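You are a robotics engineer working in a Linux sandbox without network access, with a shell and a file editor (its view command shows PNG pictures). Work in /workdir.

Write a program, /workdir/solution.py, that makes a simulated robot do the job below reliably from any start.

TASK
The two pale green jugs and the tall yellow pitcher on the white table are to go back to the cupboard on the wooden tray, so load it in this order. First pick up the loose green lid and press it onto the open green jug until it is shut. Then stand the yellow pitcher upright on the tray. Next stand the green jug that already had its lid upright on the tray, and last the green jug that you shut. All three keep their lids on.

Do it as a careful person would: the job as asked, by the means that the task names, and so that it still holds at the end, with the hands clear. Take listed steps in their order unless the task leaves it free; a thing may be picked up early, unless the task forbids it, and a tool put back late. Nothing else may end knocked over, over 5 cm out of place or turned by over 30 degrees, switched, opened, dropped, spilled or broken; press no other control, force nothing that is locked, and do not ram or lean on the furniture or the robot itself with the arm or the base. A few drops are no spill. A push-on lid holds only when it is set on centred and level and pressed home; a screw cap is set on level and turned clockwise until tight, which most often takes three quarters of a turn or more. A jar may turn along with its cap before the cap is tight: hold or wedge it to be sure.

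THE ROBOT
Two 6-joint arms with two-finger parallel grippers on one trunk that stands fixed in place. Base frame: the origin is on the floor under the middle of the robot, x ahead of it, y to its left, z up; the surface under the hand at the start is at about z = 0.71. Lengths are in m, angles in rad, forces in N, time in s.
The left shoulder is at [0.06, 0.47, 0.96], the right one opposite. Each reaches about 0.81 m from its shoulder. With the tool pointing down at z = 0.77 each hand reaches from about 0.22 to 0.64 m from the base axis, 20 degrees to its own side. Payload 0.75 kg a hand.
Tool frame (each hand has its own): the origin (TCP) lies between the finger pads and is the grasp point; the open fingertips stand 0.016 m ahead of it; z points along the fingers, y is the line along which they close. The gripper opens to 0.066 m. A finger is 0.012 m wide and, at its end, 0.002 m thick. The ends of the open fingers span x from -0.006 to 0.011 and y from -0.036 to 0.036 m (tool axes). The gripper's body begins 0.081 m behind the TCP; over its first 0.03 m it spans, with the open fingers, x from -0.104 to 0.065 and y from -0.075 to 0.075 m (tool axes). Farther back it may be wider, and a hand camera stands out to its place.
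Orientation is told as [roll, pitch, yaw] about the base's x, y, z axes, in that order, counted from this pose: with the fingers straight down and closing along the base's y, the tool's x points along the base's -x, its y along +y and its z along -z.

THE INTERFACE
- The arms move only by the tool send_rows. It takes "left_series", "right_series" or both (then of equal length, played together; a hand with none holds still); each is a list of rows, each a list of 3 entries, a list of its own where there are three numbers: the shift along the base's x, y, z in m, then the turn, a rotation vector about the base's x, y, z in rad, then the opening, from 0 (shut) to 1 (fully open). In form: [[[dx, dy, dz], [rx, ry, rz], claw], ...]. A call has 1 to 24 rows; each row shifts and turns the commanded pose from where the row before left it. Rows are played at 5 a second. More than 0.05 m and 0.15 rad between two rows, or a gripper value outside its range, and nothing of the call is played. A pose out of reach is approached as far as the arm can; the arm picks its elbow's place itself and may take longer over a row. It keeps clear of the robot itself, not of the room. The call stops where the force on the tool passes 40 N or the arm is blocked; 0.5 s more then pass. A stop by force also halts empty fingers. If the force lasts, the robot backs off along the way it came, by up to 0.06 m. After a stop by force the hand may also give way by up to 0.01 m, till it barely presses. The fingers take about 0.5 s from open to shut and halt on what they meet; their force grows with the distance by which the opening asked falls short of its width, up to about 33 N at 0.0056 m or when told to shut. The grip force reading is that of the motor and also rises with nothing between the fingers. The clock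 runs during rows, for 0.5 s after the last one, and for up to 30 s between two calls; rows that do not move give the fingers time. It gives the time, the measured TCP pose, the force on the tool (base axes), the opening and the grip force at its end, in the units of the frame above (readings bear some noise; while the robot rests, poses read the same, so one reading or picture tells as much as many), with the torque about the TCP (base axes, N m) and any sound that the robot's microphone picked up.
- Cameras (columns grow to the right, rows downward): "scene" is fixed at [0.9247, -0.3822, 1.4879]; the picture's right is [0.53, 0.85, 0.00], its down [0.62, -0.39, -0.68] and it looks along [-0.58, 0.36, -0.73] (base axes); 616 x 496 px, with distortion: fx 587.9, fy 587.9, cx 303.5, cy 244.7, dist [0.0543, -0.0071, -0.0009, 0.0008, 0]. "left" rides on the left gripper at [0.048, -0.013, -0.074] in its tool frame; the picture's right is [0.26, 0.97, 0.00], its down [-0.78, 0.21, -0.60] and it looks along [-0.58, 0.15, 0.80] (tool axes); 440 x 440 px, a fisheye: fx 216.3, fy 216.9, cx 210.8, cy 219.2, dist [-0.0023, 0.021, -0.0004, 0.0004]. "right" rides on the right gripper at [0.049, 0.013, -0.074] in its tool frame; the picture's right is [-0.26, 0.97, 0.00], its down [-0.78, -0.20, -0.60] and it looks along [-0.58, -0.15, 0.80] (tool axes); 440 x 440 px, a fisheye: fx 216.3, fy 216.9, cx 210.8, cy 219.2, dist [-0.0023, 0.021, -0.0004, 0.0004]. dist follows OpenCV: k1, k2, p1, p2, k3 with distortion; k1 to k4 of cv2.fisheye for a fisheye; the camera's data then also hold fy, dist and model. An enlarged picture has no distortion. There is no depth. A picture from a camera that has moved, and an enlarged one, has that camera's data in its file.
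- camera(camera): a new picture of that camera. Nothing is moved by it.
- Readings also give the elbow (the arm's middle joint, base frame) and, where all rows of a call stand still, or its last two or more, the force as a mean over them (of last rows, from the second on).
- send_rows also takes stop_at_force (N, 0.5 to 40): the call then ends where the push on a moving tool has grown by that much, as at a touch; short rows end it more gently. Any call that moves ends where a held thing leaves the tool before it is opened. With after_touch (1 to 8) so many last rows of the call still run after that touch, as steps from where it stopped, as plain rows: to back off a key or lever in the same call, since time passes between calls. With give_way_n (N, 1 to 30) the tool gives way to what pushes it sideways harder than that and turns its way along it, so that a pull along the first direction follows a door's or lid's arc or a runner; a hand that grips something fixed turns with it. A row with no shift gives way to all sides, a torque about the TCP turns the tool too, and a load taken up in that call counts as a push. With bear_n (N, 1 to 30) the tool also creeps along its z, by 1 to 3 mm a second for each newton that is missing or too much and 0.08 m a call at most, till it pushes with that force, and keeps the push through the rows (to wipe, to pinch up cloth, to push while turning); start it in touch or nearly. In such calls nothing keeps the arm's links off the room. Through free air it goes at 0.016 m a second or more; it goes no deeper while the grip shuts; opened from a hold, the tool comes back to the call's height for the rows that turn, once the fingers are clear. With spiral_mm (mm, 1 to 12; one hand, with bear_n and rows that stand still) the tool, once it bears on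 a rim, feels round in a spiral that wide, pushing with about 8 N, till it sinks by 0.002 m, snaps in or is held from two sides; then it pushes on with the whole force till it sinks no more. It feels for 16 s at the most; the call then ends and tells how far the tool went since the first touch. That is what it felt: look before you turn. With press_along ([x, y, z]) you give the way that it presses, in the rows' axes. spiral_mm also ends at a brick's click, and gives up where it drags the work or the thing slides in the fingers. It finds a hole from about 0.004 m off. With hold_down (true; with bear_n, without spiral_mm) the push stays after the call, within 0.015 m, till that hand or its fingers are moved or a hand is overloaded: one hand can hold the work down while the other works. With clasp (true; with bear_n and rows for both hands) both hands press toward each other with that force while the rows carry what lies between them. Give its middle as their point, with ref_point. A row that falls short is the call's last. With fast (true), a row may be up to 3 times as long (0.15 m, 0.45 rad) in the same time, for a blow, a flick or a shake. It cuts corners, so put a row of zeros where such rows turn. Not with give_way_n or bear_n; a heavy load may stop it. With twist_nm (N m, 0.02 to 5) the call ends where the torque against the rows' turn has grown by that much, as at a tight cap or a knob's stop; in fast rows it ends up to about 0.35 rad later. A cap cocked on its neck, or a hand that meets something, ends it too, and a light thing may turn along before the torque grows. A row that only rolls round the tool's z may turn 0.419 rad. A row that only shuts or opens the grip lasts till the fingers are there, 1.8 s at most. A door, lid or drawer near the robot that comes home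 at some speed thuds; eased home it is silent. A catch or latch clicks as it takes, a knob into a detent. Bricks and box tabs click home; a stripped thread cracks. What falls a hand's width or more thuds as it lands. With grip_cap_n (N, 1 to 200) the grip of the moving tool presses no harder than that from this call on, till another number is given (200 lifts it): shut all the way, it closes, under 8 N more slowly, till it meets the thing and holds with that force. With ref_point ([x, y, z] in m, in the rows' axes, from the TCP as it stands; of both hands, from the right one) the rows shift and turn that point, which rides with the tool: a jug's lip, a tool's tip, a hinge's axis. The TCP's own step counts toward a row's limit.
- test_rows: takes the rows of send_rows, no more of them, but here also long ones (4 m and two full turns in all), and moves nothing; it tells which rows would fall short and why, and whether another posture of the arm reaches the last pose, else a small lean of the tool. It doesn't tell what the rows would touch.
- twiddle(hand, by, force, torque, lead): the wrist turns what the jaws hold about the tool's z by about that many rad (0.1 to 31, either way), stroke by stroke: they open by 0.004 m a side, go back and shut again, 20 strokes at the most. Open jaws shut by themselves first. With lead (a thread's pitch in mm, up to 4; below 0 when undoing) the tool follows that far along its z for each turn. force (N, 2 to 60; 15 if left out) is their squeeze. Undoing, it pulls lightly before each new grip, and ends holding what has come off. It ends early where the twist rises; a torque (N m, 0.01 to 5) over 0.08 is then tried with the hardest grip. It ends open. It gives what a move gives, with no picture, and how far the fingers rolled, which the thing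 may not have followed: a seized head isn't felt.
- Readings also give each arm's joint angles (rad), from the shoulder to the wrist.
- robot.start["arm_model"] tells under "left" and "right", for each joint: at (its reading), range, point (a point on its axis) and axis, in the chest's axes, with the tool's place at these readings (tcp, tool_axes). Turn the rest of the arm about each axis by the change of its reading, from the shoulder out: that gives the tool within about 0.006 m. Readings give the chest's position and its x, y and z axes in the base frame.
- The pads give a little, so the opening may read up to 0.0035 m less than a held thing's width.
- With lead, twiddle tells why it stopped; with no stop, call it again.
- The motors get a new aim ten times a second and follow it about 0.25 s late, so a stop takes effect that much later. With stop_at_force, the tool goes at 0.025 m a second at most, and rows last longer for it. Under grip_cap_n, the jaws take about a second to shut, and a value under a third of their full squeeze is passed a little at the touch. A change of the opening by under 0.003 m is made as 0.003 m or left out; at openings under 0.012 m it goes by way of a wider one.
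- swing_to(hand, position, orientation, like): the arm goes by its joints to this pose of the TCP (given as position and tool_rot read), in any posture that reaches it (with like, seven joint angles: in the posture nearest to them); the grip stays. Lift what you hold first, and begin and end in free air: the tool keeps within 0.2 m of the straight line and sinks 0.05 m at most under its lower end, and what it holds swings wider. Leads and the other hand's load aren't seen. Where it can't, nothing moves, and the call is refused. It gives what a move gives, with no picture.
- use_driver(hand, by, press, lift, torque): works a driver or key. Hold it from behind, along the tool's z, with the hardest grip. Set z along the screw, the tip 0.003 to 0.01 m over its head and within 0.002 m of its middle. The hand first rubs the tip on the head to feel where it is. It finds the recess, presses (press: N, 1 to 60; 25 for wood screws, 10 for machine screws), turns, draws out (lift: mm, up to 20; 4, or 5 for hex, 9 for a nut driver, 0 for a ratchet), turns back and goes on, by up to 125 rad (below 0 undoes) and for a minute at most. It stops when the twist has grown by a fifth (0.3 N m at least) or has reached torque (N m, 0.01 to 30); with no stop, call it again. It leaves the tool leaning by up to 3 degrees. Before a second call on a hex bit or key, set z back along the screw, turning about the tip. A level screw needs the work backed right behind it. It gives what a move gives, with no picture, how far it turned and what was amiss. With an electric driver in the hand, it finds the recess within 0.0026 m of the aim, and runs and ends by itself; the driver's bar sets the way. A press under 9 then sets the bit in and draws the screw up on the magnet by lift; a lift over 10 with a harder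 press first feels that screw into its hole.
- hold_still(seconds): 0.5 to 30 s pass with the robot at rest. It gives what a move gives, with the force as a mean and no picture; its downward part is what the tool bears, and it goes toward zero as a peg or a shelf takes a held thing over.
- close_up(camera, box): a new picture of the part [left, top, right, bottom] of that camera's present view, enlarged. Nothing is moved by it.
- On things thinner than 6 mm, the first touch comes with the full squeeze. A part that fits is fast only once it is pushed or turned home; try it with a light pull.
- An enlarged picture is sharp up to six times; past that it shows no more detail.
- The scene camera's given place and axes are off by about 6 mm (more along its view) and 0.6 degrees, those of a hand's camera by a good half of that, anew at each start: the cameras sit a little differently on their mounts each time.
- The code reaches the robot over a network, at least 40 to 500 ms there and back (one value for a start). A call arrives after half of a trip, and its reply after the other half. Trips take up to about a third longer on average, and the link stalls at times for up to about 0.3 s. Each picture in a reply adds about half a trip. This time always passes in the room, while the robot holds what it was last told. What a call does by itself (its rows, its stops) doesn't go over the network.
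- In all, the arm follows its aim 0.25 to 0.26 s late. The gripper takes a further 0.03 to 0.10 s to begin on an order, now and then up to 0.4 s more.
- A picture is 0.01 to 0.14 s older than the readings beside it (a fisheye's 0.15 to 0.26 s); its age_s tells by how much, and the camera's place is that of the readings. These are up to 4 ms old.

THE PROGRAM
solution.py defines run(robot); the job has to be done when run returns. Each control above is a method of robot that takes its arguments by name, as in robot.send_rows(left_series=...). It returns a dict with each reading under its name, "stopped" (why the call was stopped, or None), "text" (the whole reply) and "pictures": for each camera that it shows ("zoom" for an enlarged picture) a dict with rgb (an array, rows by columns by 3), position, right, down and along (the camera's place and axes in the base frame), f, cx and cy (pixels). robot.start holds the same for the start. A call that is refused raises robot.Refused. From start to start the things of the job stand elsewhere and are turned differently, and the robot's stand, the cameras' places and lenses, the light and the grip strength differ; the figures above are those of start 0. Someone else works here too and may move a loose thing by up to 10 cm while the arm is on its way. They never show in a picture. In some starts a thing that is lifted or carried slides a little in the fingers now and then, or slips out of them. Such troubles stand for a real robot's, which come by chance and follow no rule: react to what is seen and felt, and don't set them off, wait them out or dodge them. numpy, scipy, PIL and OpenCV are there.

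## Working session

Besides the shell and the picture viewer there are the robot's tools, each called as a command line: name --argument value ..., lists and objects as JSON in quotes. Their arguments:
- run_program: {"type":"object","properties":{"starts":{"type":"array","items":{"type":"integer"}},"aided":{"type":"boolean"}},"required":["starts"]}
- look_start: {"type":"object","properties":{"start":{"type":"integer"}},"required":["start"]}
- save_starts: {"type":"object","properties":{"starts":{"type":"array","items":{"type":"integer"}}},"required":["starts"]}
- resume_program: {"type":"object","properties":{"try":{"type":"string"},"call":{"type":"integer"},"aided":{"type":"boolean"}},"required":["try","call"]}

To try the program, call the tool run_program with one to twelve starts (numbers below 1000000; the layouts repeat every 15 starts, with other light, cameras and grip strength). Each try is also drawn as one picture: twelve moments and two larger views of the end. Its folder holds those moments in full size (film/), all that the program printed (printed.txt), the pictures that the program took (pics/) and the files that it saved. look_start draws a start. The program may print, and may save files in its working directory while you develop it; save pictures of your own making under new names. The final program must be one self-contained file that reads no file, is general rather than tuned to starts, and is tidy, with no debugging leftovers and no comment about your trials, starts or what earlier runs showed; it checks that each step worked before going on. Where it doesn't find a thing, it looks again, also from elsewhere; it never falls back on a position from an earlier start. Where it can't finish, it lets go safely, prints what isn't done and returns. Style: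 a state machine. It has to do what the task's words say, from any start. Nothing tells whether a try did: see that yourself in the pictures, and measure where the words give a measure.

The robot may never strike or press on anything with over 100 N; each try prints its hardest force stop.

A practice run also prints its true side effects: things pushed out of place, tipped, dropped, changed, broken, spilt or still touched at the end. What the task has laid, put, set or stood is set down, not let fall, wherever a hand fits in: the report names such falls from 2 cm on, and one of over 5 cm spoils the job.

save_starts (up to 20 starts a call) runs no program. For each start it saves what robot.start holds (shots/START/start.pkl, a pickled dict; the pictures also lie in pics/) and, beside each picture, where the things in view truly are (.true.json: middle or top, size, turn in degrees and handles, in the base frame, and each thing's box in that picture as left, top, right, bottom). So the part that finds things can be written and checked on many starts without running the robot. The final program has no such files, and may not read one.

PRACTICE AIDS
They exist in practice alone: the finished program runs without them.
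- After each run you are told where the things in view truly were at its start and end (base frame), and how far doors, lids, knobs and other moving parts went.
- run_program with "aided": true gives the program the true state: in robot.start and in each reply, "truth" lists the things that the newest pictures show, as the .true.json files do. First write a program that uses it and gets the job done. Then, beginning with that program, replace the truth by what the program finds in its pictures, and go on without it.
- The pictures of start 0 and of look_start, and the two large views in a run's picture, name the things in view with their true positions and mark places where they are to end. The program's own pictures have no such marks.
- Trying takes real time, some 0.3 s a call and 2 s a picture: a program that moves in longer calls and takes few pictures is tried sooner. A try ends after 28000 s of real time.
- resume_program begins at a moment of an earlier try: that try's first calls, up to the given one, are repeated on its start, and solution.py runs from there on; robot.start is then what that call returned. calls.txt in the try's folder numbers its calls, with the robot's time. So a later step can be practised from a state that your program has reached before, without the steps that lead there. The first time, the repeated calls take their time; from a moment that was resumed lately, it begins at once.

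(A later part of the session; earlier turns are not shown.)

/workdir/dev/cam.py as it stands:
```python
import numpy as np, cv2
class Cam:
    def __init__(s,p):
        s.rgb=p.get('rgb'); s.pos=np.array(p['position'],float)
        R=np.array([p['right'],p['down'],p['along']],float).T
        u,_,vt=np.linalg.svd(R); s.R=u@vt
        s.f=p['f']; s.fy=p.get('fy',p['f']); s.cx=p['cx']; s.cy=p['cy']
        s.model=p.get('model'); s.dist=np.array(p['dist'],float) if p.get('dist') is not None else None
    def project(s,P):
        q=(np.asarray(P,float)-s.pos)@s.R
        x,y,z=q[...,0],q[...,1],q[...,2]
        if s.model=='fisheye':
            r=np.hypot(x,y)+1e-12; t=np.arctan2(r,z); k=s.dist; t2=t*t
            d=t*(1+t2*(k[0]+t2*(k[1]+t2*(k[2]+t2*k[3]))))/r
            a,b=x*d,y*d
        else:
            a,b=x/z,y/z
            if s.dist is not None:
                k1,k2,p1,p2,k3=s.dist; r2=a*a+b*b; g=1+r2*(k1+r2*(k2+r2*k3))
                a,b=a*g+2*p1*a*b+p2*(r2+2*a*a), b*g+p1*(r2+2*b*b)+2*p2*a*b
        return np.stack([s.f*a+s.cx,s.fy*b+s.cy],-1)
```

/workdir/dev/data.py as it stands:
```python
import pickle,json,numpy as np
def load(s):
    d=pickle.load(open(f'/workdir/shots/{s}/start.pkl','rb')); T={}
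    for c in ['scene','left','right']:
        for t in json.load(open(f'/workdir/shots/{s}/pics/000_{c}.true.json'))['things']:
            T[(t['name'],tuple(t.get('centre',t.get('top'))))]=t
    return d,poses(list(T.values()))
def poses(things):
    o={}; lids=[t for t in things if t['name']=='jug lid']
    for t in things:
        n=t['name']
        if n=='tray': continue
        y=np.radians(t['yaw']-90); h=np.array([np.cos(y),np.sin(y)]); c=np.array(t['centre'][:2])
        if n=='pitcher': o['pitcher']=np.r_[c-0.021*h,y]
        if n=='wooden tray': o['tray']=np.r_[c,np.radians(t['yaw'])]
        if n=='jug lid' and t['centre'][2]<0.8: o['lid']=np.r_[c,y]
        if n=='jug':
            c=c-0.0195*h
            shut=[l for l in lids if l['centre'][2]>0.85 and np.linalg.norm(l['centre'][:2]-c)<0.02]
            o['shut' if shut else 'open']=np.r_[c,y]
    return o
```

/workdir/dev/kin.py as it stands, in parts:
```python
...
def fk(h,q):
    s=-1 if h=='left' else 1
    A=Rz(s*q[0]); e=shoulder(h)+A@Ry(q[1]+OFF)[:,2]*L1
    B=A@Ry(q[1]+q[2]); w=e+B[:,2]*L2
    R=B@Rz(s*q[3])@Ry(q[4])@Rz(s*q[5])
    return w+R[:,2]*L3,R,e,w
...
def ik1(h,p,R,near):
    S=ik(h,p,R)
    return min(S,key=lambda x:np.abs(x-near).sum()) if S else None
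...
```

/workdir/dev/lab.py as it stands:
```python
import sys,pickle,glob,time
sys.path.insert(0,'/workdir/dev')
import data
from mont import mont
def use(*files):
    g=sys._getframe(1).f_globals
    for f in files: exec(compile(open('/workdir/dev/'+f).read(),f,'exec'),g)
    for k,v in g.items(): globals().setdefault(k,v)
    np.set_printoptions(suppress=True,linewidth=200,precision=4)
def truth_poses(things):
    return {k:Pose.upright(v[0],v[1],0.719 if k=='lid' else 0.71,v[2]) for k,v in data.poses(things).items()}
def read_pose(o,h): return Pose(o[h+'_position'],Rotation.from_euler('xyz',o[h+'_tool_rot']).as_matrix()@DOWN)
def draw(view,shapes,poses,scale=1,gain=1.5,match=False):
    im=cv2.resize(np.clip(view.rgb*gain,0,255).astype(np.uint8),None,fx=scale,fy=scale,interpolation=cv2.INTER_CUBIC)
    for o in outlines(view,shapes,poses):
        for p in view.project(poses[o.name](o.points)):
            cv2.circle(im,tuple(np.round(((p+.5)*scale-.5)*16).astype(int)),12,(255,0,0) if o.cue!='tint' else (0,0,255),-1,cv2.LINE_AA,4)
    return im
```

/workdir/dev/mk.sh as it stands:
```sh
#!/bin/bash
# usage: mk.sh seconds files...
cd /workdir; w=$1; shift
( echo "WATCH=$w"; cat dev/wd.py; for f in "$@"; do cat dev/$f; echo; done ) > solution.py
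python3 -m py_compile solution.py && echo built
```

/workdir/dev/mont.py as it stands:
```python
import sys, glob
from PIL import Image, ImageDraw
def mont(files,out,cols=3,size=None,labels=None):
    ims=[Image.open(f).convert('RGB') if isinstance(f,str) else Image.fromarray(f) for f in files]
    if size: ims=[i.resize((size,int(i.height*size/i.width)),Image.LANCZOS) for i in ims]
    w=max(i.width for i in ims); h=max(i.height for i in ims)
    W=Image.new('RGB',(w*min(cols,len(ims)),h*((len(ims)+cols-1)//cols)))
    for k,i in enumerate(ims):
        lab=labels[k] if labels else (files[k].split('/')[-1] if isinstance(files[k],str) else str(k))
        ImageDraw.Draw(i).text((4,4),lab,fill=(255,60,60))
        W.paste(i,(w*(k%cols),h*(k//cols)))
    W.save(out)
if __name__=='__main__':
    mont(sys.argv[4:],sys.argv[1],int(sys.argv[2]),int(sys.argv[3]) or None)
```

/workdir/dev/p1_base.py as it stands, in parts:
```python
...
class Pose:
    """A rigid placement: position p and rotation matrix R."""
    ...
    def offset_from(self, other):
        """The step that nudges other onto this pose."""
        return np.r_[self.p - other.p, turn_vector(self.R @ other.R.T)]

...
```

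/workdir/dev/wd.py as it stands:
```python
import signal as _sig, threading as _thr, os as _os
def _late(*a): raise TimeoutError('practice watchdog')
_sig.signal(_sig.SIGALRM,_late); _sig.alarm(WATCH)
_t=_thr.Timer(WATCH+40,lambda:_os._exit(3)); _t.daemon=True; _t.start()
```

View /workdir/tmp/m0.png

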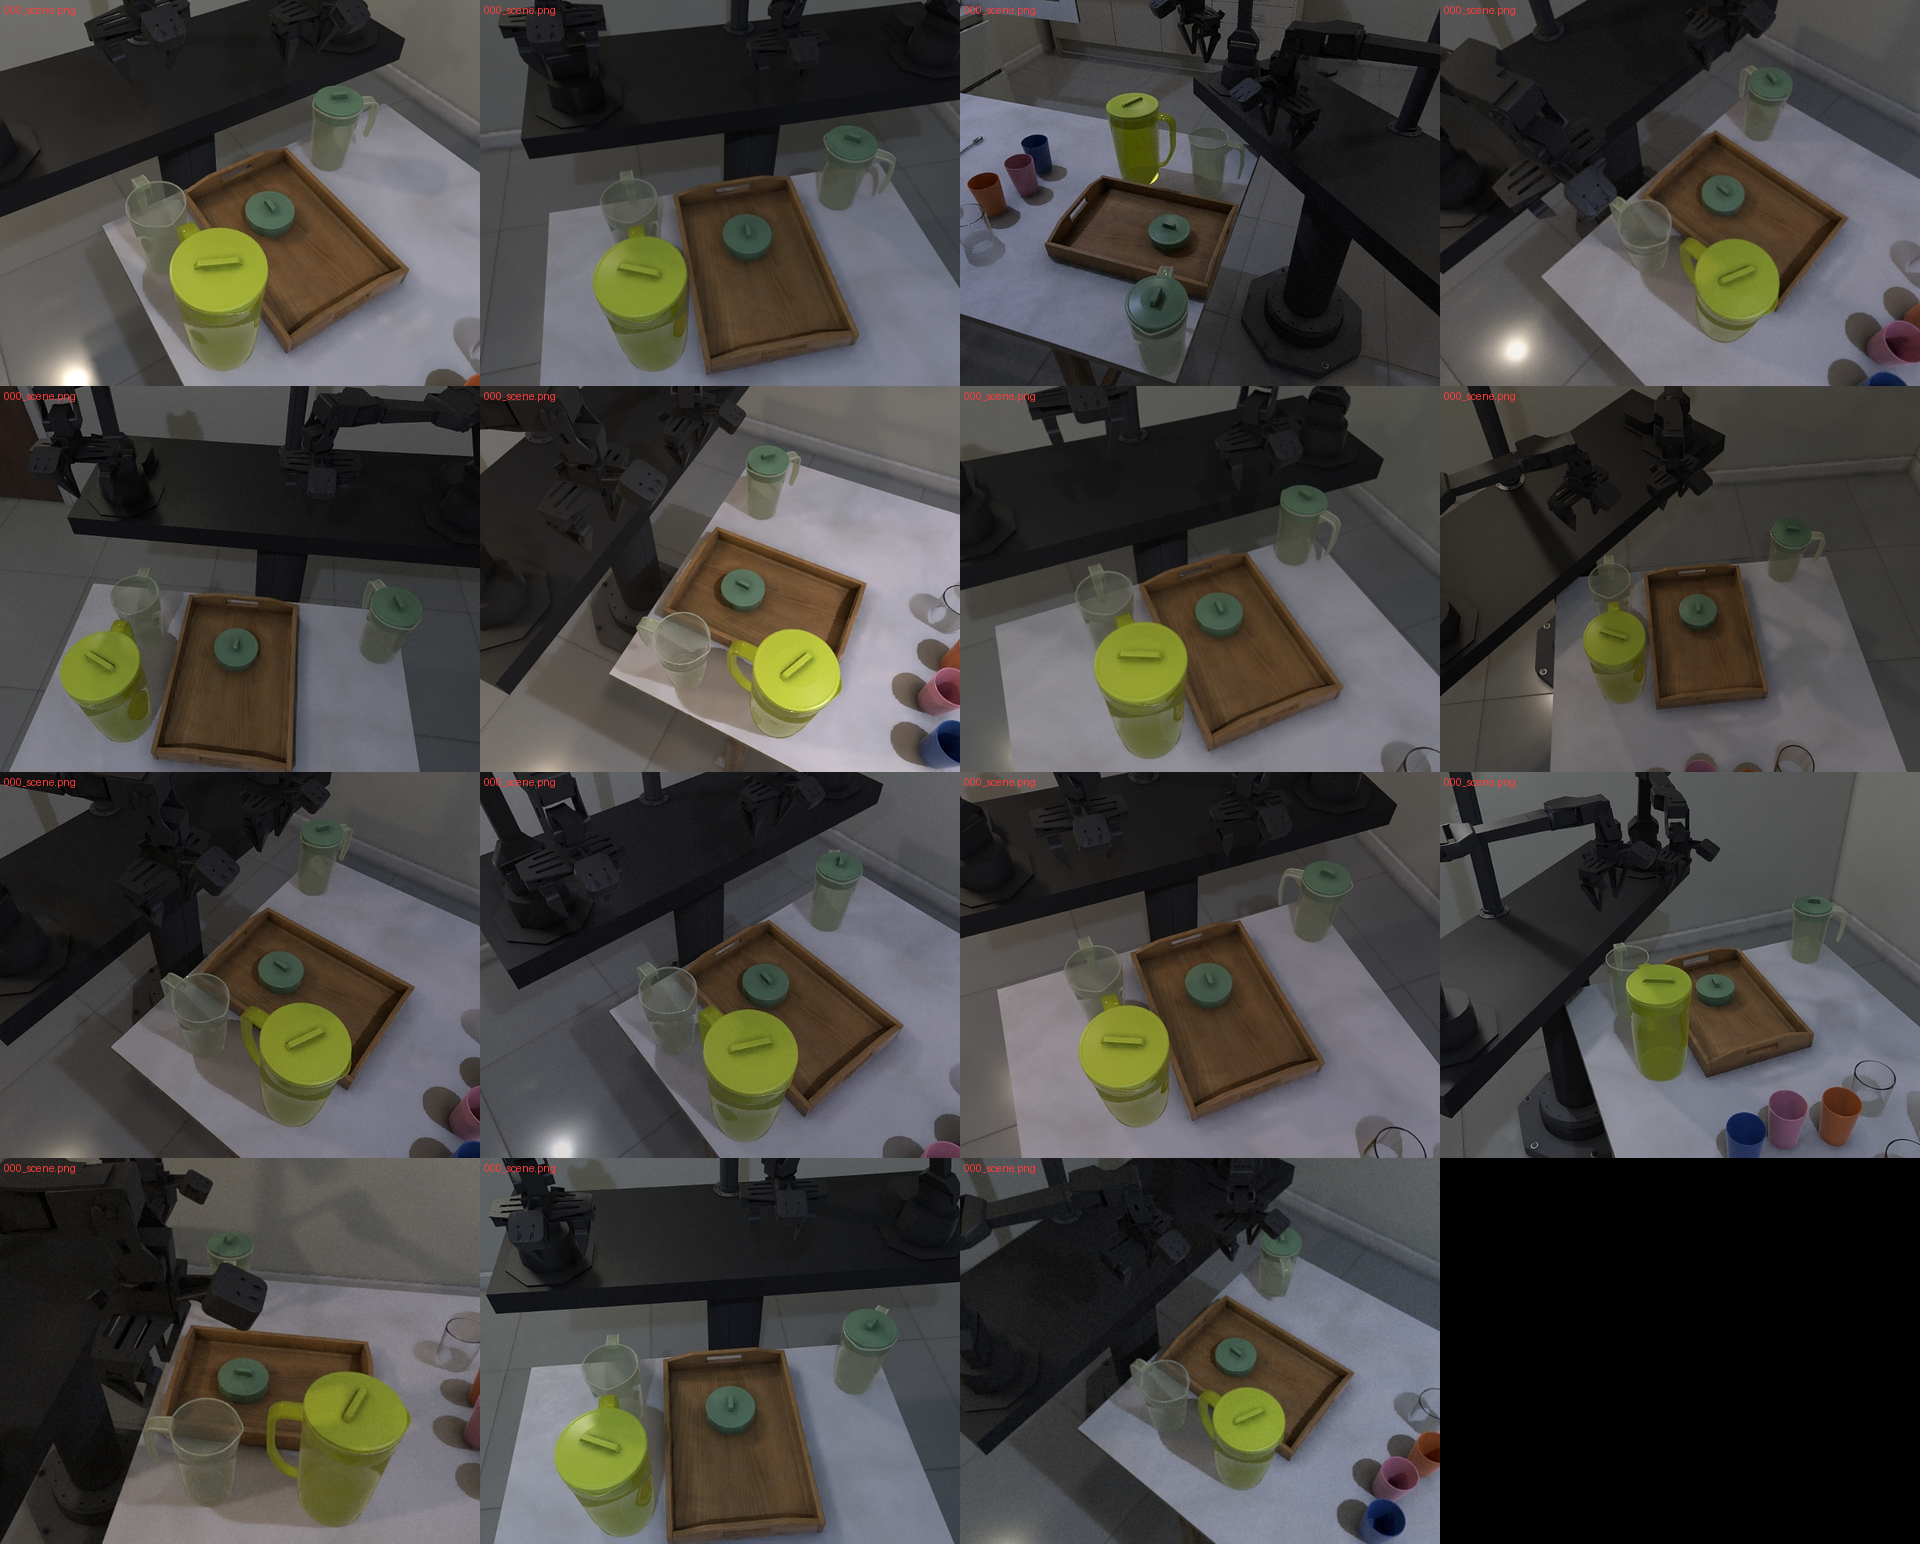

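```bash
cd /workdir; cat > dev/an4.py <<'E'
from lab import *
use('p1_base.py')
import kin
def jac(h,q):
    f=lambda q:Pose(*kin.fk(h,q)[:2]); f0=f(q)
    return np.array([f(q+1e-5*e).offset_from(f0)/1e-5 for e in np.eye(6)]).T
for r in ('runs/008_start0','runs/008_start17','runs/008_start19'):
  log=pickle.load(open(r+'/log.pkl','rb'))
  for hand in ('left','right'):
    L=[];T=[];DQ=[];Q=[];prev=None
    for n,k,o in log:
        if n=='cmd' and k['h']==hand:
            h=hand; P=read_pose(o,h); q=kin.ik1(h,P.p,P.R,k['q'])
            if q is None or abs(q-k['q']).max()>.1: prev=None; continue
            tau=jac(h,q).T@np.r_[o[h+'_force'],o[h+'_moment']]
            if prev is not None: L.append(k['q']-q);T.append(tau);DQ.append(q-prev);Q.append(q)
            prev=q
    L,T,DQ,Q=map(np.array,(L,T,DQ,Q))
    if len(L)<10: continue
    print(r,hand,len(L))
    for j in range(6):
        A=np.c_[L[:,j],np.ones(len(L)),np.sin(Q[:,1]+.197),np.sin(Q[:,1]+Q[:,2])]
        c=np.linalg.lstsq(A,T[:,j],rcond=None)[0]
        up=DQ[:,j]>.003; dn=DQ[:,j]<-.003
        mv=up|dn; B=np.c_[np.sign(DQ[:,j]),A[:,1:]][mv]; d=np.linalg.lstsq(B,L[mv,j],rcond=None)[0]
        print('  j',j,'K,c',c.round(2),'res',np.std(T[:,j]-A@c).round(3),'| fric,sag',(d*1000).round(1),'res',(np.std(L[mv,j]-B@d)*1000).round(1),'tau up/dn',T[up,j].mean().round(2),T[dn,j].mean().round(2))
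E
python3 dev/an4.py; python3 - <<'E'
import pickle
log=pickle.load(open('/workdir/runs/008_start0/log.pkl','rb'))
print(log[3][2]['text']); print(log[0][2].keys())
E
```

```text
runs/008_start0 left 58
  j 0 K,c [-49.47   5.66  -0.96  -5.68] res 0.794 | fric,sag [  3.  -35.3   4.4  34.1] res 2.3 tau up/dn -0.69 -0.03
  j 1 K,c [ 6.22  0.63  1.19 -0.09] res 2.007 | fric,sag [ 16.5  40.7 -25.  -51.8] res 4.5 tau up/dn 1.66 0.3
  j 2 K,c [-255.06  -27.38    5.69   24.89] res 3.492 | fric,sag [  5.4 -69.5   8.7  63.3] res 8.9 tau up/dn -4.29 4.24
  j 3 K,c [-39.73   1.1   -0.01  -1.1 ] res 0.294 | fric,sag [ 3.2  7.8 -3.4 -6.7] res 3.7 tau up/dn -0.06 0.15
  j 4 K,c [-108.7    -5.61    2.92    4.78] res 2.89 | fric,sag [  3.   60.1  -8.1 -59.7] res 5.2 tau up/dn 1.04 -0.52
  j 5 K,c [-2.68 -0.    0.04 -0.02] res 0.036 | fric,sag [  3.2 -16.    3.4  14.2] res 3.8 tau up/dn -0.03 0.02
runs/008_start0 right 58
  j 0 K,c [-67.68  -0.65  -0.08   0.59] res 0.564 | fric,sag [ 3.6 -4.9  0.8  2.9] res 3.1 tau up/dn -0.28 0.26
  j 1 K,c [-8.71  5.29 -0.1  -4.96] res 1.655 | fric,sag [ 16.  -21.5 -25.3   8.8] res 9.7 tau up/dn 0.85 0.32
  j 2 K,c [-145.66   23.84    2.26  -26.38] res 3.091 | fric,sag [   5.1  107.2    6.5 -117.1] res 11.7 tau up/dn -3.29 2.43
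  j 3 K,c [-15.03  -0.15  -0.06   0.22] res 0.203 | fric,sag [ 2.  -4.9  0.9  4.8] res 3.1 tau up/dn -0.06 0.13
  j 4 K,c [-74.13   7.38   1.11  -8.63] res 2.631 | fric,sag [  4.6 -36.6  -4.4  38.2] res 6.4 tau up/dn 0.28 -0.78
  j 5 K,c [-2.94  0.09  0.   -0.11] res 0.035 | fric,sag [  2.9  27.4  -0.6 -30.9] res 4.7 tau up/dn -0.02 0.02
runs/008_start17 left 58
  j 0 K,c [-52.52  -1.81  -0.25   1.72] res 0.616 | fric,sag [  3.1 -56.   -3.4  57.6] res 3.0 tau up/dn -0.4 -0.07
  j 1 K,c [-12.57  -3.3    1.68   3.24] res 1.89 | fric,sag [ 15.6 -29.9 -23.2  21.1] res 6.8 tau up/dn 1.6 0.63
  j 2 K,c [-247.5    16.3     4.49  -18.68] res 3.338 | fric,sag [   4.3  153.2   -2.6 -158.2] res 7.2 tau up/dn -3.96 4.77
  j 3 K,c [-20.34   0.93  -0.09  -0.83] res 0.25 | fric,sag [  3.   12.3  -1.8 -10.7] res 3.5 tau up/dn 0.02 0.14
  j 4 K,c [-145.49  -30.91    5.17   28.96] res 2.439 | fric,sag [   2.4 -100.7    1.9   95.4] res 4.6 tau up/dn 0.19 0.23
  j 5 K,c [-3.24 -0.05  0.01  0.05] res 0.032 | fric,sag [ 2.1 -0.2  1.1 -1.4] res 4.0 tau up/dn -0.02 0.02
runs/008_start17 right 58
  j 0 K,c [-46.81  -3.15  -0.56   3.33] res 0.745 | fric,sag [  2.8 -53.1   3.9  50.3] res 2.8 tau up/dn -0.4 0.32
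  j 1 K,c [-47.29  10.    -0.09 -11.01] res 2.234 | fric,sag [  14.7  113.8  -21.4 -122.2] res 8.5 tau up/dn -0.25 0.26
  j 2 K,c [-169.07  -12.91    4.31    9.09] res 3.639 | fric,sag [   5.7 -138.9    5.1  128.6] res 8.6 tau up/dn -3.6 4.72
  j 3 K,c [-12.16   0.85   0.11  -0.93] res 0.305 | fric,sag [  3.4  30.8  -3.2 -30. ] res 4.0 tau up/dn -0.09 0.11
  j 4 K,c [-128.69   18.68    3.15  -20.72] res 2.669 | fric,sag [  3.   87.9  -4.9 -87. ] res 5.7 tau up/dn -0.56 0.03
  j 5 K,c [-1.84 -0.16  0.01  0.16] res 0.04 | fric,sag [  3.4 -41.5   4.6  37.9] res 3.8 tau up/dn -0.02 0.02
time: 5.9
left_position: [0.1879, 0.3018, 1.1537]
left_tool_rot: [0.002, -0.222, -0.911]
left_force: [3.0, -7.1, 11.0]
left_moment: [0.26, 0.06, 0.02]
left_gripper_width: 0.0661
left_finger_force: 0.0
left_joint angles: [0.923, -0.578, 0.0, 1.792, -0.003, 1.705, 0.01]
left_elbow: [-0.009, 0.561, 1.2441]
right_position: [0.3081, -0.1744, 1.112]
right_tool_rot: [-0.016, 0.009, 0.002]
right_force: [-7.7, -9.2, -7.8]
right_moment: [0.24, -0.18, -0.01]
right_gripper_width: 0.0661
right_finger_force: 0.1
right_joint angles: [0.874, 0.122, 0.0, 1.243, -0.002, 1.794, 0.871]
right_elbow: [0.121, -0.3969, 1.25]
left joints allow a turn about the tool's z of: [2.967, -2.967]
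chest position: [0.0001, -0.0001, 0.96]
chest axes: [[1.0, 0.0, 0.0], [0.0, 1.0, 0.0], [0.0, 0.0, 1.0]]
dict_keys(['stopped', 'text', 'time', 'left_position', 'left_tool_rot', 'left_force', 'left_moment', 'left_gripper_width', 'left_finger_force', 'left_joint angles', 'left_elbow', 'right_position', 'right_tool_rot', 'right_force', 'right_moment', 'right_gripper_width', 'right_finger_force', 'right_joint angles', 'right_elbow', 'chest position', 'chest axes', 'truth', 'pictures', 'arm_model'])
```

```bash
cd /workdir; cp dev/p1_base.py dev/p1_old.py; cat > dev/p1_base.py <<'E'
import cv2
import numpy as np
from scipy.spatial.transform import Rotation

TABLE_Z = 0.71
UP = np.array([0.0, 0.0, 1.0])
DOWN = np.diag([-1.0, 1.0, -1.0])


class Setback(Exception):
    """A step did not work out; the state machine decides how to go on."""


# ---------------------------------------------------------------- geometry

def axis_turn(a, i, j):
    R = np.zeros(np.shape(a) + (3, 3)) + np.eye(3)
    R[..., i, i] = R[..., j, j] = np.cos(a)
    R[..., j, i] = np.sin(a)
    R[..., i, j] = -np.sin(a)
    return R


def rot_y(a):
    return axis_turn(a, 2, 0)


def rot_z(a):
    return axis_turn(a, 0, 1)


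def turn(vector):
    return Rotation.from_rotvec(vector).as_matrix()


def turn_vector(matrix):
    return Rotation.from_matrix(matrix).as_rotvec()


def wrap(a, period=2 * np.pi):
    return (a + period / 2) % period - period / 2


def norm(v):
    return np.sqrt(np.sum(np.square(v), axis=-1))


def unit(v):
    return v / (norm(v)[..., None] + 1e-12)


class Pose:
    """A rigid placement, or an array of them: position p and rotation matrix R."""

    def __init__(self, p=(0, 0, 0), R=np.eye(3)):
        p, R = np.asarray(p, float), np.asarray(R, float)
        shape = np.broadcast_shapes(p.shape[:-1], R.shape[:-2])
        self.p, self.R = np.broadcast_to(p, shape + (3,)), np.broadcast_to(R, shape + (3, 3))

    @staticmethod
    def upright(x, y, z, yaw):
        return Pose(np.stack(np.broadcast_arrays(x, y, z), -1), rot_z(yaw))

    def __getitem__(self, index):
        return Pose(self.p[index], self.R[index])

    def __matmul__(self, other):
        return Pose(self.p + (self.R @ other.p[..., None])[..., 0], self.R @ other.R)

    def __call__(self, points):
        """Carries points from this frame into the outer one."""
        return points @ np.swapaxes(self.R, -1, -2) + (self.p if self.p.ndim == 1 else self.p[..., None, :])

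    def inverse(self):
        back = np.swapaxes(self.R, -1, -2)
        return Pose(-(back @ self.p[..., None])[..., 0], back)

    def shifted(self, shift):
        return Pose(self.p + shift, self.R)

    def nudged(self, step):
        """Shifted by step[:3] and turned about its own origin by step[3:]."""
        return Pose(self.p + step[..., :3], turn(step[..., 3:]) @ self.R)

    def offset_from(self, other):
        """The step that nudges other onto this pose."""
        return np.concatenate([self.p - other.p, turn_vector(self.R @ np.swapaxes(other.R, -1, -2))], -1)

    def line_to(self, other, count):
        return self.nudged(np.linspace(0, 1, count)[:, None] * other.offset_from(self))

    @property
    def yaw(self):
        return np.arctan2(self.R[..., 1, 0] - self.R[..., 0, 1], self.R[..., 0, 0] + self.R[..., 1, 1])

    @property
    def tilt(self):
        return np.arccos(np.clip(self.R[..., 2, 2], -1, 1))


def pointing(heading, lean, roll=0.0):
    """Tool axes with the fingers leaning from straight down toward a heading."""
    return rot_z(heading) @ rot_y(-np.asarray(lean)) @ DOWN @ rot_z(roll)
E
cat > dev/p2_arm.py <<'E'

# ---------------------------------------------------------------- the arms

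MIRROR = {'left': -1, 'right': 1}
UPPER_ARM, FOREARM, HAND, ELBOW_SKEW = 0.3059, 0.300, 0.200, 0.1974
JOINT_LOW = np.array([-3.054, -1.815, 0.035, -3.054, -1.833, -3.054])
JOINT_HIGH = np.array([3.054, 1.2217, 3.107, 3.054, 2.199, 3.054])
JOINT_STIFFNESS = np.array([43.0, 265.0, 227.0, 10.0, 37.0, 10.0])
JOINT_PLAY = np.array([0.002, 0.012, 0.005, 0.002, 0.002, 0.002])  # the lag that friction causes at least
PARKED = np.array([-0.3, -0.6, 1.8, 0.0, 1.7, 0.0])
FULL_OPENING = 0.066


def shoulder(side):
    return np.array([0.06, -0.47 * MIRROR[side], 0.96])


def limbs(side, q):
    """The tool's pose, the elbow and the wrist at joint angles q."""
    s = MIRROR[side]
    base = rot_z(s * q[..., 0])
    elbow = shoulder(side) + (base @ rot_y(q[..., 1] + ELBOW_SKEW))[..., 2] * UPPER_ARM
    fore = base @ rot_y(q[..., 1] + q[..., 2])
    wrist = elbow + fore[..., 2] * FOREARM
    R = fore @ rot_z(s * q[..., 3]) @ rot_y(q[..., 4]) @ rot_z(s * q[..., 5])
    return Pose(wrist + R[..., 2] * HAND, R), elbow, wrist


def forward(side, q):
    return limbs(side, q)[0]


def jacobian(side, q):
    return forward(side, q + 1e-5 * np.eye(6)).offset_from(forward(side, q)).T / 1e-5


def inverse(side, tool, bend):
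    """Joint angles with the elbow up and the wrist bent to the side bend (1 or -1); NaN out of reach."""
    s = MIRROR[side]
    x, y, z = np.moveaxis(tool.p - tool.R[..., 2] * HAND - shoulder(side), -1, 0)
    span = np.sqrt(x * x + y * y + z * z)
    bearing, slope = np.arctan2(y, x), np.arctan2(np.hypot(x, y), z)
    with np.errstate(invalid='ignore'):
        upper = slope - np.arccos((UPPER_ARM ** 2 + span ** 2 - FOREARM ** 2) / (2 * UPPER_ARM * span))
        fore = slope + np.arccos((FOREARM ** 2 + span ** 2 - UPPER_ARM ** 2) / (2 * FOREARM * span))
    M = np.swapaxes(rot_z(bearing) @ rot_y(fore), -1, -2) @ tool.R
    return np.stack(np.broadcast_arrays(
        s * bearing, upper - ELBOW_SKEW, fore - upper + ELBOW_SKEW,
        s * np.arctan2(bend * M[..., 1, 2], bend * M[..., 0, 2]),
        bend * np.arccos(np.clip(M[..., 2, 2], -1, 1)),
        s * np.arctan2(bend * M[..., 2, 1], -bend * M[..., 2, 0])), -1)


def sag(q):
    return np.array([0, -0.008 - 0.022 * np.sin(q[1] + ELBOW_SKEW), -0.009, 0, 0, 0])


def paced(path, step):
    """Waypoints along a joint path, at most step apart and easing in and out."""
    along = np.r_[0, np.cumsum(np.abs(np.diff(path, axis=0) * [2, 2, 1.5, 1, 1, 0.7]).max(1) + 1e-9)]
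    count = int(np.ceil(along[-1] / step)) + 2 * (along[-1] > step / 2)
    speed = np.minimum(np.minimum(np.arange(1, count + 1), np.arange(count, 0, -1)), 3)
    at = np.cumsum(speed) / speed.sum() * along[-1]
    return np.stack([np.interp(at, along, column) for column in path.T], 1)


class Link:
    """The line to the robot. It keeps the newest readings and what was heard."""

    def __init__(self, robot):
        self.robot = robot
        self.readings = dict(robot.start)
        self.sounds = ''

    def call(self, control, **arguments):
        try:
            reply = getattr(self.robot, control)(**arguments)
        except self.robot.Refused as refusal:
            raise Setback(f'{control} was refused: {refusal}')
        self.readings.update(reply)
        self.sounds += str(reply.get('heard') or '')
        return reply


class Arm:
    """Drives one arm by its joint readings and makes up for its sag and friction."""

    def __init__(self, link, side):
        self.link, self.side = link, side
        self.claw = 1.0
        self.command = self.joints + sag(self.joints)
        self.sense = np.zeros(6)

    def reading(self, name):
        return self.link.readings[f'{self.side}_{name}']

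    @property
    def read_pose(self):
        return Pose(self.reading('position'), Rotation.from_euler('xyz', self.reading('tool_rot')).as_matrix() @ DOWN)

    @property
    def joints(self):
        q = np.delete(self.reading('joint angles'), 2)
        scale = np.array([1, 1, 1, 0.2, 0.2, 0.2])
        J = jacobian(self.side, q) * scale[:, None]
        miss = self.read_pose.offset_from(forward(self.side, q)) * scale
        return q + np.linalg.solve(J.T @ J + 1e-3 * np.eye(6), J.T @ miss)

    @property
    def opening(self):
        return self.reading('gripper_width')

    def send(self, rows, **options):
        for first in range(0, len(rows), 24):
            reply = self.link.call('send_rows', **{f'{self.side}_series': rows[first:first + 24]}, **options)
            if reply['stopped']:
                self.command, self.sense = self.joints, np.zeros(6)
                raise Setback(f'the {self.side} arm was stopped: {reply["stopped"]}')

    def play(self, commands):
        poses = forward(self.side, np.vstack([self.command, commands]))
        rows = []
        for step in poses[1:].offset_from(poses[:-1]):
            count = int(max(norm(step[:3]) / 0.049, norm(step[3:]) / 0.149)) + 1
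            rows += [[(step[:3] / count).tolist(), (step[3:] / count).tolist(), self.claw]] * count
        self.command = commands[-1]
        self.send(rows)

    def follow(self, path, step=0.06):
        """Goes from the present joint angles through those of the path."""
        q = self.joints
        lag = self.command - q - sag(q) - JOINT_PLAY * self.sense
        commands = []
        for waypoint in paced(np.vstack([q, path]), step):
            self.sense = np.clip(self.sense + (waypoint - q) / 0.001, -1, 1)
            q = waypoint
            commands.append(q + lag + sag(q) + JOINT_PLAY * self.sense)
        self.play(np.array(commands))

    def settle(self, goal, tolerance, tries=10):
        """Creeps on until the tool is within tolerance of where the joint angles goal put it."""
        for _ in range(tries):
            q = self.joints
            miss = forward(self.side, goal).offset_from(forward(self.side, q))
            if max(norm(miss[:3]), 0.15 * norm(miss[3:])) < tolerance:
                break
            self.follow(np.where(np.abs(goal - q) > 0.4 * tolerance * np.array([1, 1, 2, 3, 3, 5]), goal, q))

    def grip(self, opening, **options):
        self.claw = float(np.clip(opening / FULL_OPENING, 0, 1))
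        self.send([[[0, 0, 0], [0, 0, 0], self.claw]] * 2, **options)
E
cat > dev/t_log.py <<'E'

import pickle
LOG=[]
_call=Link.call
def _logged(self,control,**a):
    o=_call(self,control,**a); LOG.append((control,a,o)); return o
Link.call=_logged
def dump(): pickle.dump(LOG,open('log.pkl','wb'))
np.set_printoptions(suppress=True,linewidth=200,precision=4)
E
cat > dev/t1.py <<'E'
def run(robot):
    LOG.append(('start',{},robot.start))
    try: main(robot)
    finally: dump()
def main(robot):
    link=Link(robot); L,R=Arm(link,'left'),Arm(link,'right'); rng=np.random.default_rng(1)
    for a in (L,R):
        q=a.joints; q[1:]=PARKED[1:]; a.follow(np.array([q,PARKED]),0.14)
    a=R
    def go(goal,step,tag):
        q0=a.joints; a.follow(goal,step); errs=[]
        for i in range(7):
            e=forward('right',goal).offset_from(a.read_pose); errs.append(round(norm(e[:3])*1000,1))
            LOG.append(('servo',dict(goal=goal,cmd=a.command,q=a.joints,sense=a.sense),{}))
            if norm(e[:3])<0.0006: break
            a.settle(goal,0.0006,1)
        print(tag,errs)
    for p,h,l in (((0.42,-0.2,1.05),0.3,0.3),((0.5,-0.1,1.05),0.5,0.7),((0.5,-0.3,1.05),1.57,1.3),((0.36,-0.25,1.03),1.3,1.0)):
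        T=Pose(p,pointing(h,l)); go(inverse('right',T,1),0.12,'far')
        for k in range(6):
            d=rng.normal(0,1,3)*[0.002,0.005,0.012][k%3]; T=T.shifted(d); go(inverse('right',T,1),0.05,'%.1f'%(norm(d)*1000))
    # side views of the gripper
    eye=np.array(robot.start['pictures']['scene']['position']); 
    for i,(p,h,l,r) in enumerate((((0.5,-0.1,1.05),0.9,1.57,0),((0.5,-0.1,1.05),0.9,1.57,1.57),((0.5,-0.15,1.03),0.9,0.5,0),((0.5,-0.15,1.03),0.9,0.5,1.57))):
        T=Pose(p,pointing(h,l,r)); go(inverse('right',T,1),0.12,'show')
        link.call('camera',camera='right'); link.call('camera',camera='scene')
        c=Cam(robot.start['pictures']['scene']); u=c.project(T.p-T.R[:,2]*0.1); w=0.17*c.f/norm(T.p-eye)
        link.call('close_up',camera='scene',box=[int(max(0,u[0]-w)),int(max(0,u[1]-w)),int(min(616,u[0]+w)),int(min(496,u[1]+w))])
E
dev/mk.sh 600 cam.py p1_base.py p2_arm.py t_log.py t1.py
```

```text
built
```

run_program --starts '[5,13]' --aided true

```text
start 5: the program ran to its end; ended at 213 s after 198 calls; force stops 0; side effects: none; picture: runs/011_start5/film.png
truly, at the start (base frame, m): jug middle [0.43, -0.39, 0.797], turned -90.0 degrees; pitcher middle [0.639, -0.38, 0.826], turned -90.0 degrees; tray top [0.54, -0.16, 0.719], turned 0.0 degrees; jug middle [0.422, 0.142, 0.797], turned 143.0 degrees; jug lid middle [0.41, 0.127, 0.882], turned 143.0 degrees; jug lid middle [0.48, -0.16, 0.745], turned -90.0 degrees; pitcher lid middle [0.66, -0.38, 0.938], turned -90.0 degrees; wooden tray middle [0.54, -0.16, 0.741], turned 0.0 degrees
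truly, at the end (base frame, m): jug middle [0.43, -0.39, 0.797], turned -90.0 degrees; pitcher middle [0.639, -0.38, 0.826], turned -90.0 degrees; tray top [0.54, -0.16, 0.719], turned 0.0 degrees; jug middle [0.422, 0.142, 0.797], turned 143.0 degrees; jug lid middle [0.48, -0.16, 0.745], turned -90.0 degrees; pitcher lid middle [0.66, -0.38, 0.938], turned -90.0 degrees; wooden tray middle [0.54, -0.16, 0.741], turned 0.0 degrees; jug lid middle [0.41, 0.127, 0.882], turned 143.0 degrees
 np.float64(0.4)]
far [np.float64(1.9), np.float64(2.2), np.float64(1.3), np.float64(1.4), np.float64(1.2), np.float64(1.1), np.float64(1.2)]
1.6 [np.float64(1.3), np.float64(3.4), np.float64(1.9), np.float64(0.7), np.float64(0.9), np.float64(1.9), np.float64(0.8)]
8.3 [np.float64(6.7), np.float64(1.5), np.float64(1.9), np.float64(1.1), np.float64(1.0), np.float64(0.7), np.float64(3.9)]
39.7 [np.float64(3.5), np.float64(1.1), np.float64(1.5), np.float64(2.6), np.float64(2.8), np.float64(2.1), np.float64(1.5)]
1.0 [np.float64(2.4), np.float64(1.0), np.float64(0.7), np.float64(0.6), np.float64(1.2), np.float64(1.0), np.float64(1.8)]
12.1 [np.float64(1.0), np.float64(0.7), np.float64(1.2), np.float64(0.9), np.float64(0.7), np.float64(0.9), np.float64(1.1)]
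26.9 [np.float64(5.4), np.float64(1.1), np.float64(0.7), np.float64(0.7), np.float64(0.6), np.float64(0.6), np.float64(0.6)]
far [np.float64(2.3), np.float64(0.8), np.float64(0.5)]
3.5 [np.float64(1.3), np.float64(2.1), np.float64(2.5), np.float64(0.8), np.float64(3.9), np.float64(2.8), np.float64(0.9)]
7.0 [np.float64(3.0), np.float64(0.6)]
11.4 [np.float64(0.9), np.float64(1.1), np.float64(0.2)]
1.0 [np.float64(1.8), np.float64(0.8), np.float64(1.1), np.float64(1.1), np.float64(0.4)]
5.6 [np.float64(2.0), np.float64(0.7), np.float64(1.3), np.float64(0.5)]
14.5 [np.float64(5.4), np.float64(0.8), np.float64(0.6)]
far [np.float64(2.1), np.float64(0.7), np.float64(0.8), np.float64(1.1), np.float64(0.9), np.float64(1.6), np.float64(0.7)]
3.3 [np.float64(1.0), np.float64(0.8), np.float64(1.0), np.float64(0.9), np.float64(2.4), np.float64(1.0), np.float64(2.1)]
6.4 [np.float64(2.8), np.float64(0.7), np.float64(1.9), np.float64(0.9), np.float64(1.1), np.float64(1.4), np.float64(1.4)]
12.2 [np.float64(3.7), np.float64(2.5), np.float64(0.9), np.float64(1.4), np.float64(1.1), np.float64(1.6), np.float64(0.2)]
2.4 [np.float64(2.3), np.float64(1.3), np.float64(1.0), np.float64(0.5)]
9.2 [np.float64(1.0), np.float64(1.1), np.float64(0.7), np.float64(0.3)]
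15.4 [np.float64(1.0), np.float64(1.3), np.float64(0.5)]
show [np.float64(4.5), np.float64(0.8), np.float64(2.5), np.float64(1.9), np.float64(1.7), np.float64(1.8), np.float64(1.0)]
show [np.float64(2.5), np.float64(2.0), np.float64(0.6), np.float64(0.9), np.float64(2.8), np.float64(1.4), np.float64(0.4)]
show [np.float64(1.8), np.float64(0.5)]
show [np.float64(1.8), np.float64(1.8), np.float64(5.2), np.float64(1.8), np.float64(1.0), np.float64(2.7), np.float64(3.2)]

start 13: the program ran to its end; ended at 188 s after 186 calls; force stops 0; side effects: none; picture: runs/011_start13/film.png
truly, at the start (base frame, m): jug middle [0.431, -0.298, 0.797], turned -90.0 degrees; pitcher middle [0.639, -0.288, 0.826], turned -90.0 degrees; tray top [0.54, -0.068, 0.719], turned 0.0 degrees; jug middle [0.393, 0.232, 0.797], turned -127.0 degrees; jug lid middle [0.409, 0.22, 0.882], turned -127.0 degrees; pitcher lid middle [0.66, -0.288, 0.938], turned -90.0 degrees; jug lid middle [0.48, -0.068, 0.745], turned -90.0 degrees; wooden tray middle [0.54, -0.068, 0.741], turned 0.0 degrees
truly, at the end (base frame, m): jug middle [0.431, -0.298, 0.797], turned -90.0 degrees; pitcher middle [0.639, -0.288, 0.826], turned -90.0 degrees; tray top [0.54, -0.068, 0.719], turned 0.0 degrees; jug middle [0.393, 0.232, 0.797], turned -127.0 degrees; pitcher lid middle [0.66, -0.288, 0.938], turned -90.0 degrees; jug lid middle [0.48, -0.068, 0.745], turned -90.0 degrees; wooden tray middle [0.54, -0.068, 0.741], turned 0.0 degrees; jug lid middle [0.409, 0.22, 0.882], turned -127.0 degrees
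4(2.8), np.float64(0.6), np.float64(1.1), np.float64(1.4), np.float64(1.9), np.float64(1.9)]
4.5 [np.float64(0.9), np.float64(0.9), np.float64(1.2), np.float64(4.1), np.float64(3.0), np.float64(1.1), np.float64(0.9)]
8.0 [np.float64(1.4), np.float64(1.1), np.float64(0.6)]
far [np.float64(2.7), np.float64(1.3), np.float64(2.4), np.float64(2.5), np.float64(3.5), np.float64(2.1), np.float64(1.1)]
1.6 [np.float64(1.6), np.float64(0.7), np.float64(0.5)]
8.3 [np.float64(3.3), np.float64(6.5), np.float64(1.7), np.float64(1.2), np.float64(2.1), np.float64(2.2), np.float64(1.9)]
39.7 [np.float64(2.8), np.float64(0.7), np.float64(0.8), np.float64(1.9), np.float64(1.8), np.float64(0.5)]
1.0 [np.float64(0.6), np.float64(1.3), np.float64(0.8), np.float64(0.8), np.float64(0.8), np.float64(0.9), np.float64(1.3)]
12.1 [np.float64(1.8), np.float64(0.6), np.float64(1.9), np.float64(2.4), np.float64(1.5), np.float64(0.5)]
26.9 [np.float64(5.9), np.float64(0.7), np.float64(0.8), np.float64(1.6), np.float64(2.2), np.float64(2.3), np.float64(1.3)]
far [np.float64(4.8), np.float64(1.0), np.float64(1.3), np.float64(0.3)]
3.5 [np.float64(1.9), np.float64(1.2), np.float64(0.7), np.float64(2.6), np.float64(2.3), np.float64(0.4)]
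7.0 [np.float64(2.4), np.float64(2.3), np.float64(2.6), np.float64(0.4)]
11.4 [np.float64(1.0), np.float64(1.3), np.float64(1.0), np.float64(0.7), np.float64(0.8), np.float64(0.7), np.float64(0.4)]
1.0 [np.float64(0.3)]
5.6 [np.float64(3.0), np.float64(2.5), np.float64(0.3)]
14.5 [np.float64(6.7), np.float64(1.5), np.float64(1.8), np.float64(1.0), np.float64(1.2), np.float64(2.0), np.float64(1.4)]
far [np.float64(4.8), np.float64(1.0), np.float64(0.1)]
3.3 [np.float64(1.1), np.float64(1.2), np.float64(0.6)]
6.4 [np.float64(1.3), np.float64(0.8), np.float64(0.5)]
12.2 [np.float64(2.5), np.float64(1.2), np.float64(1.1), np.float64(0.9), np.float64(1.5), np.float64(1.8), np.float64(1.6)]
2.4 [np.float64(0.8), np.float64(1.3), np.float64(0.9), np.float64(0.9), np.float64(0.6)]
9.2 [np.float64(2.3), np.float64(0.6)]
15.4 [np.float64(2.7), np.float64(1.3), np.float64(0.3)]
show [np.float64(4.3), np.float64(2.7), np.float64(0.8), np.float64(1.9), np.float64(3.6), np.float64(0.6), np.float64(1.9)]
show [np.float64(1.5), np.float64(0.4)]
show [np.float64(1.9), np.float64(2.5), np.float64(1.1), np.float64(1.2), np.float64(0.6), np.float64(0.6), np.float64(0.7)]
show [np.float64(3.0), np.float64(4.7), np.float64(2.6), np.float64(2.3), np.float64(2.1), np.float64(0.4)]
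```

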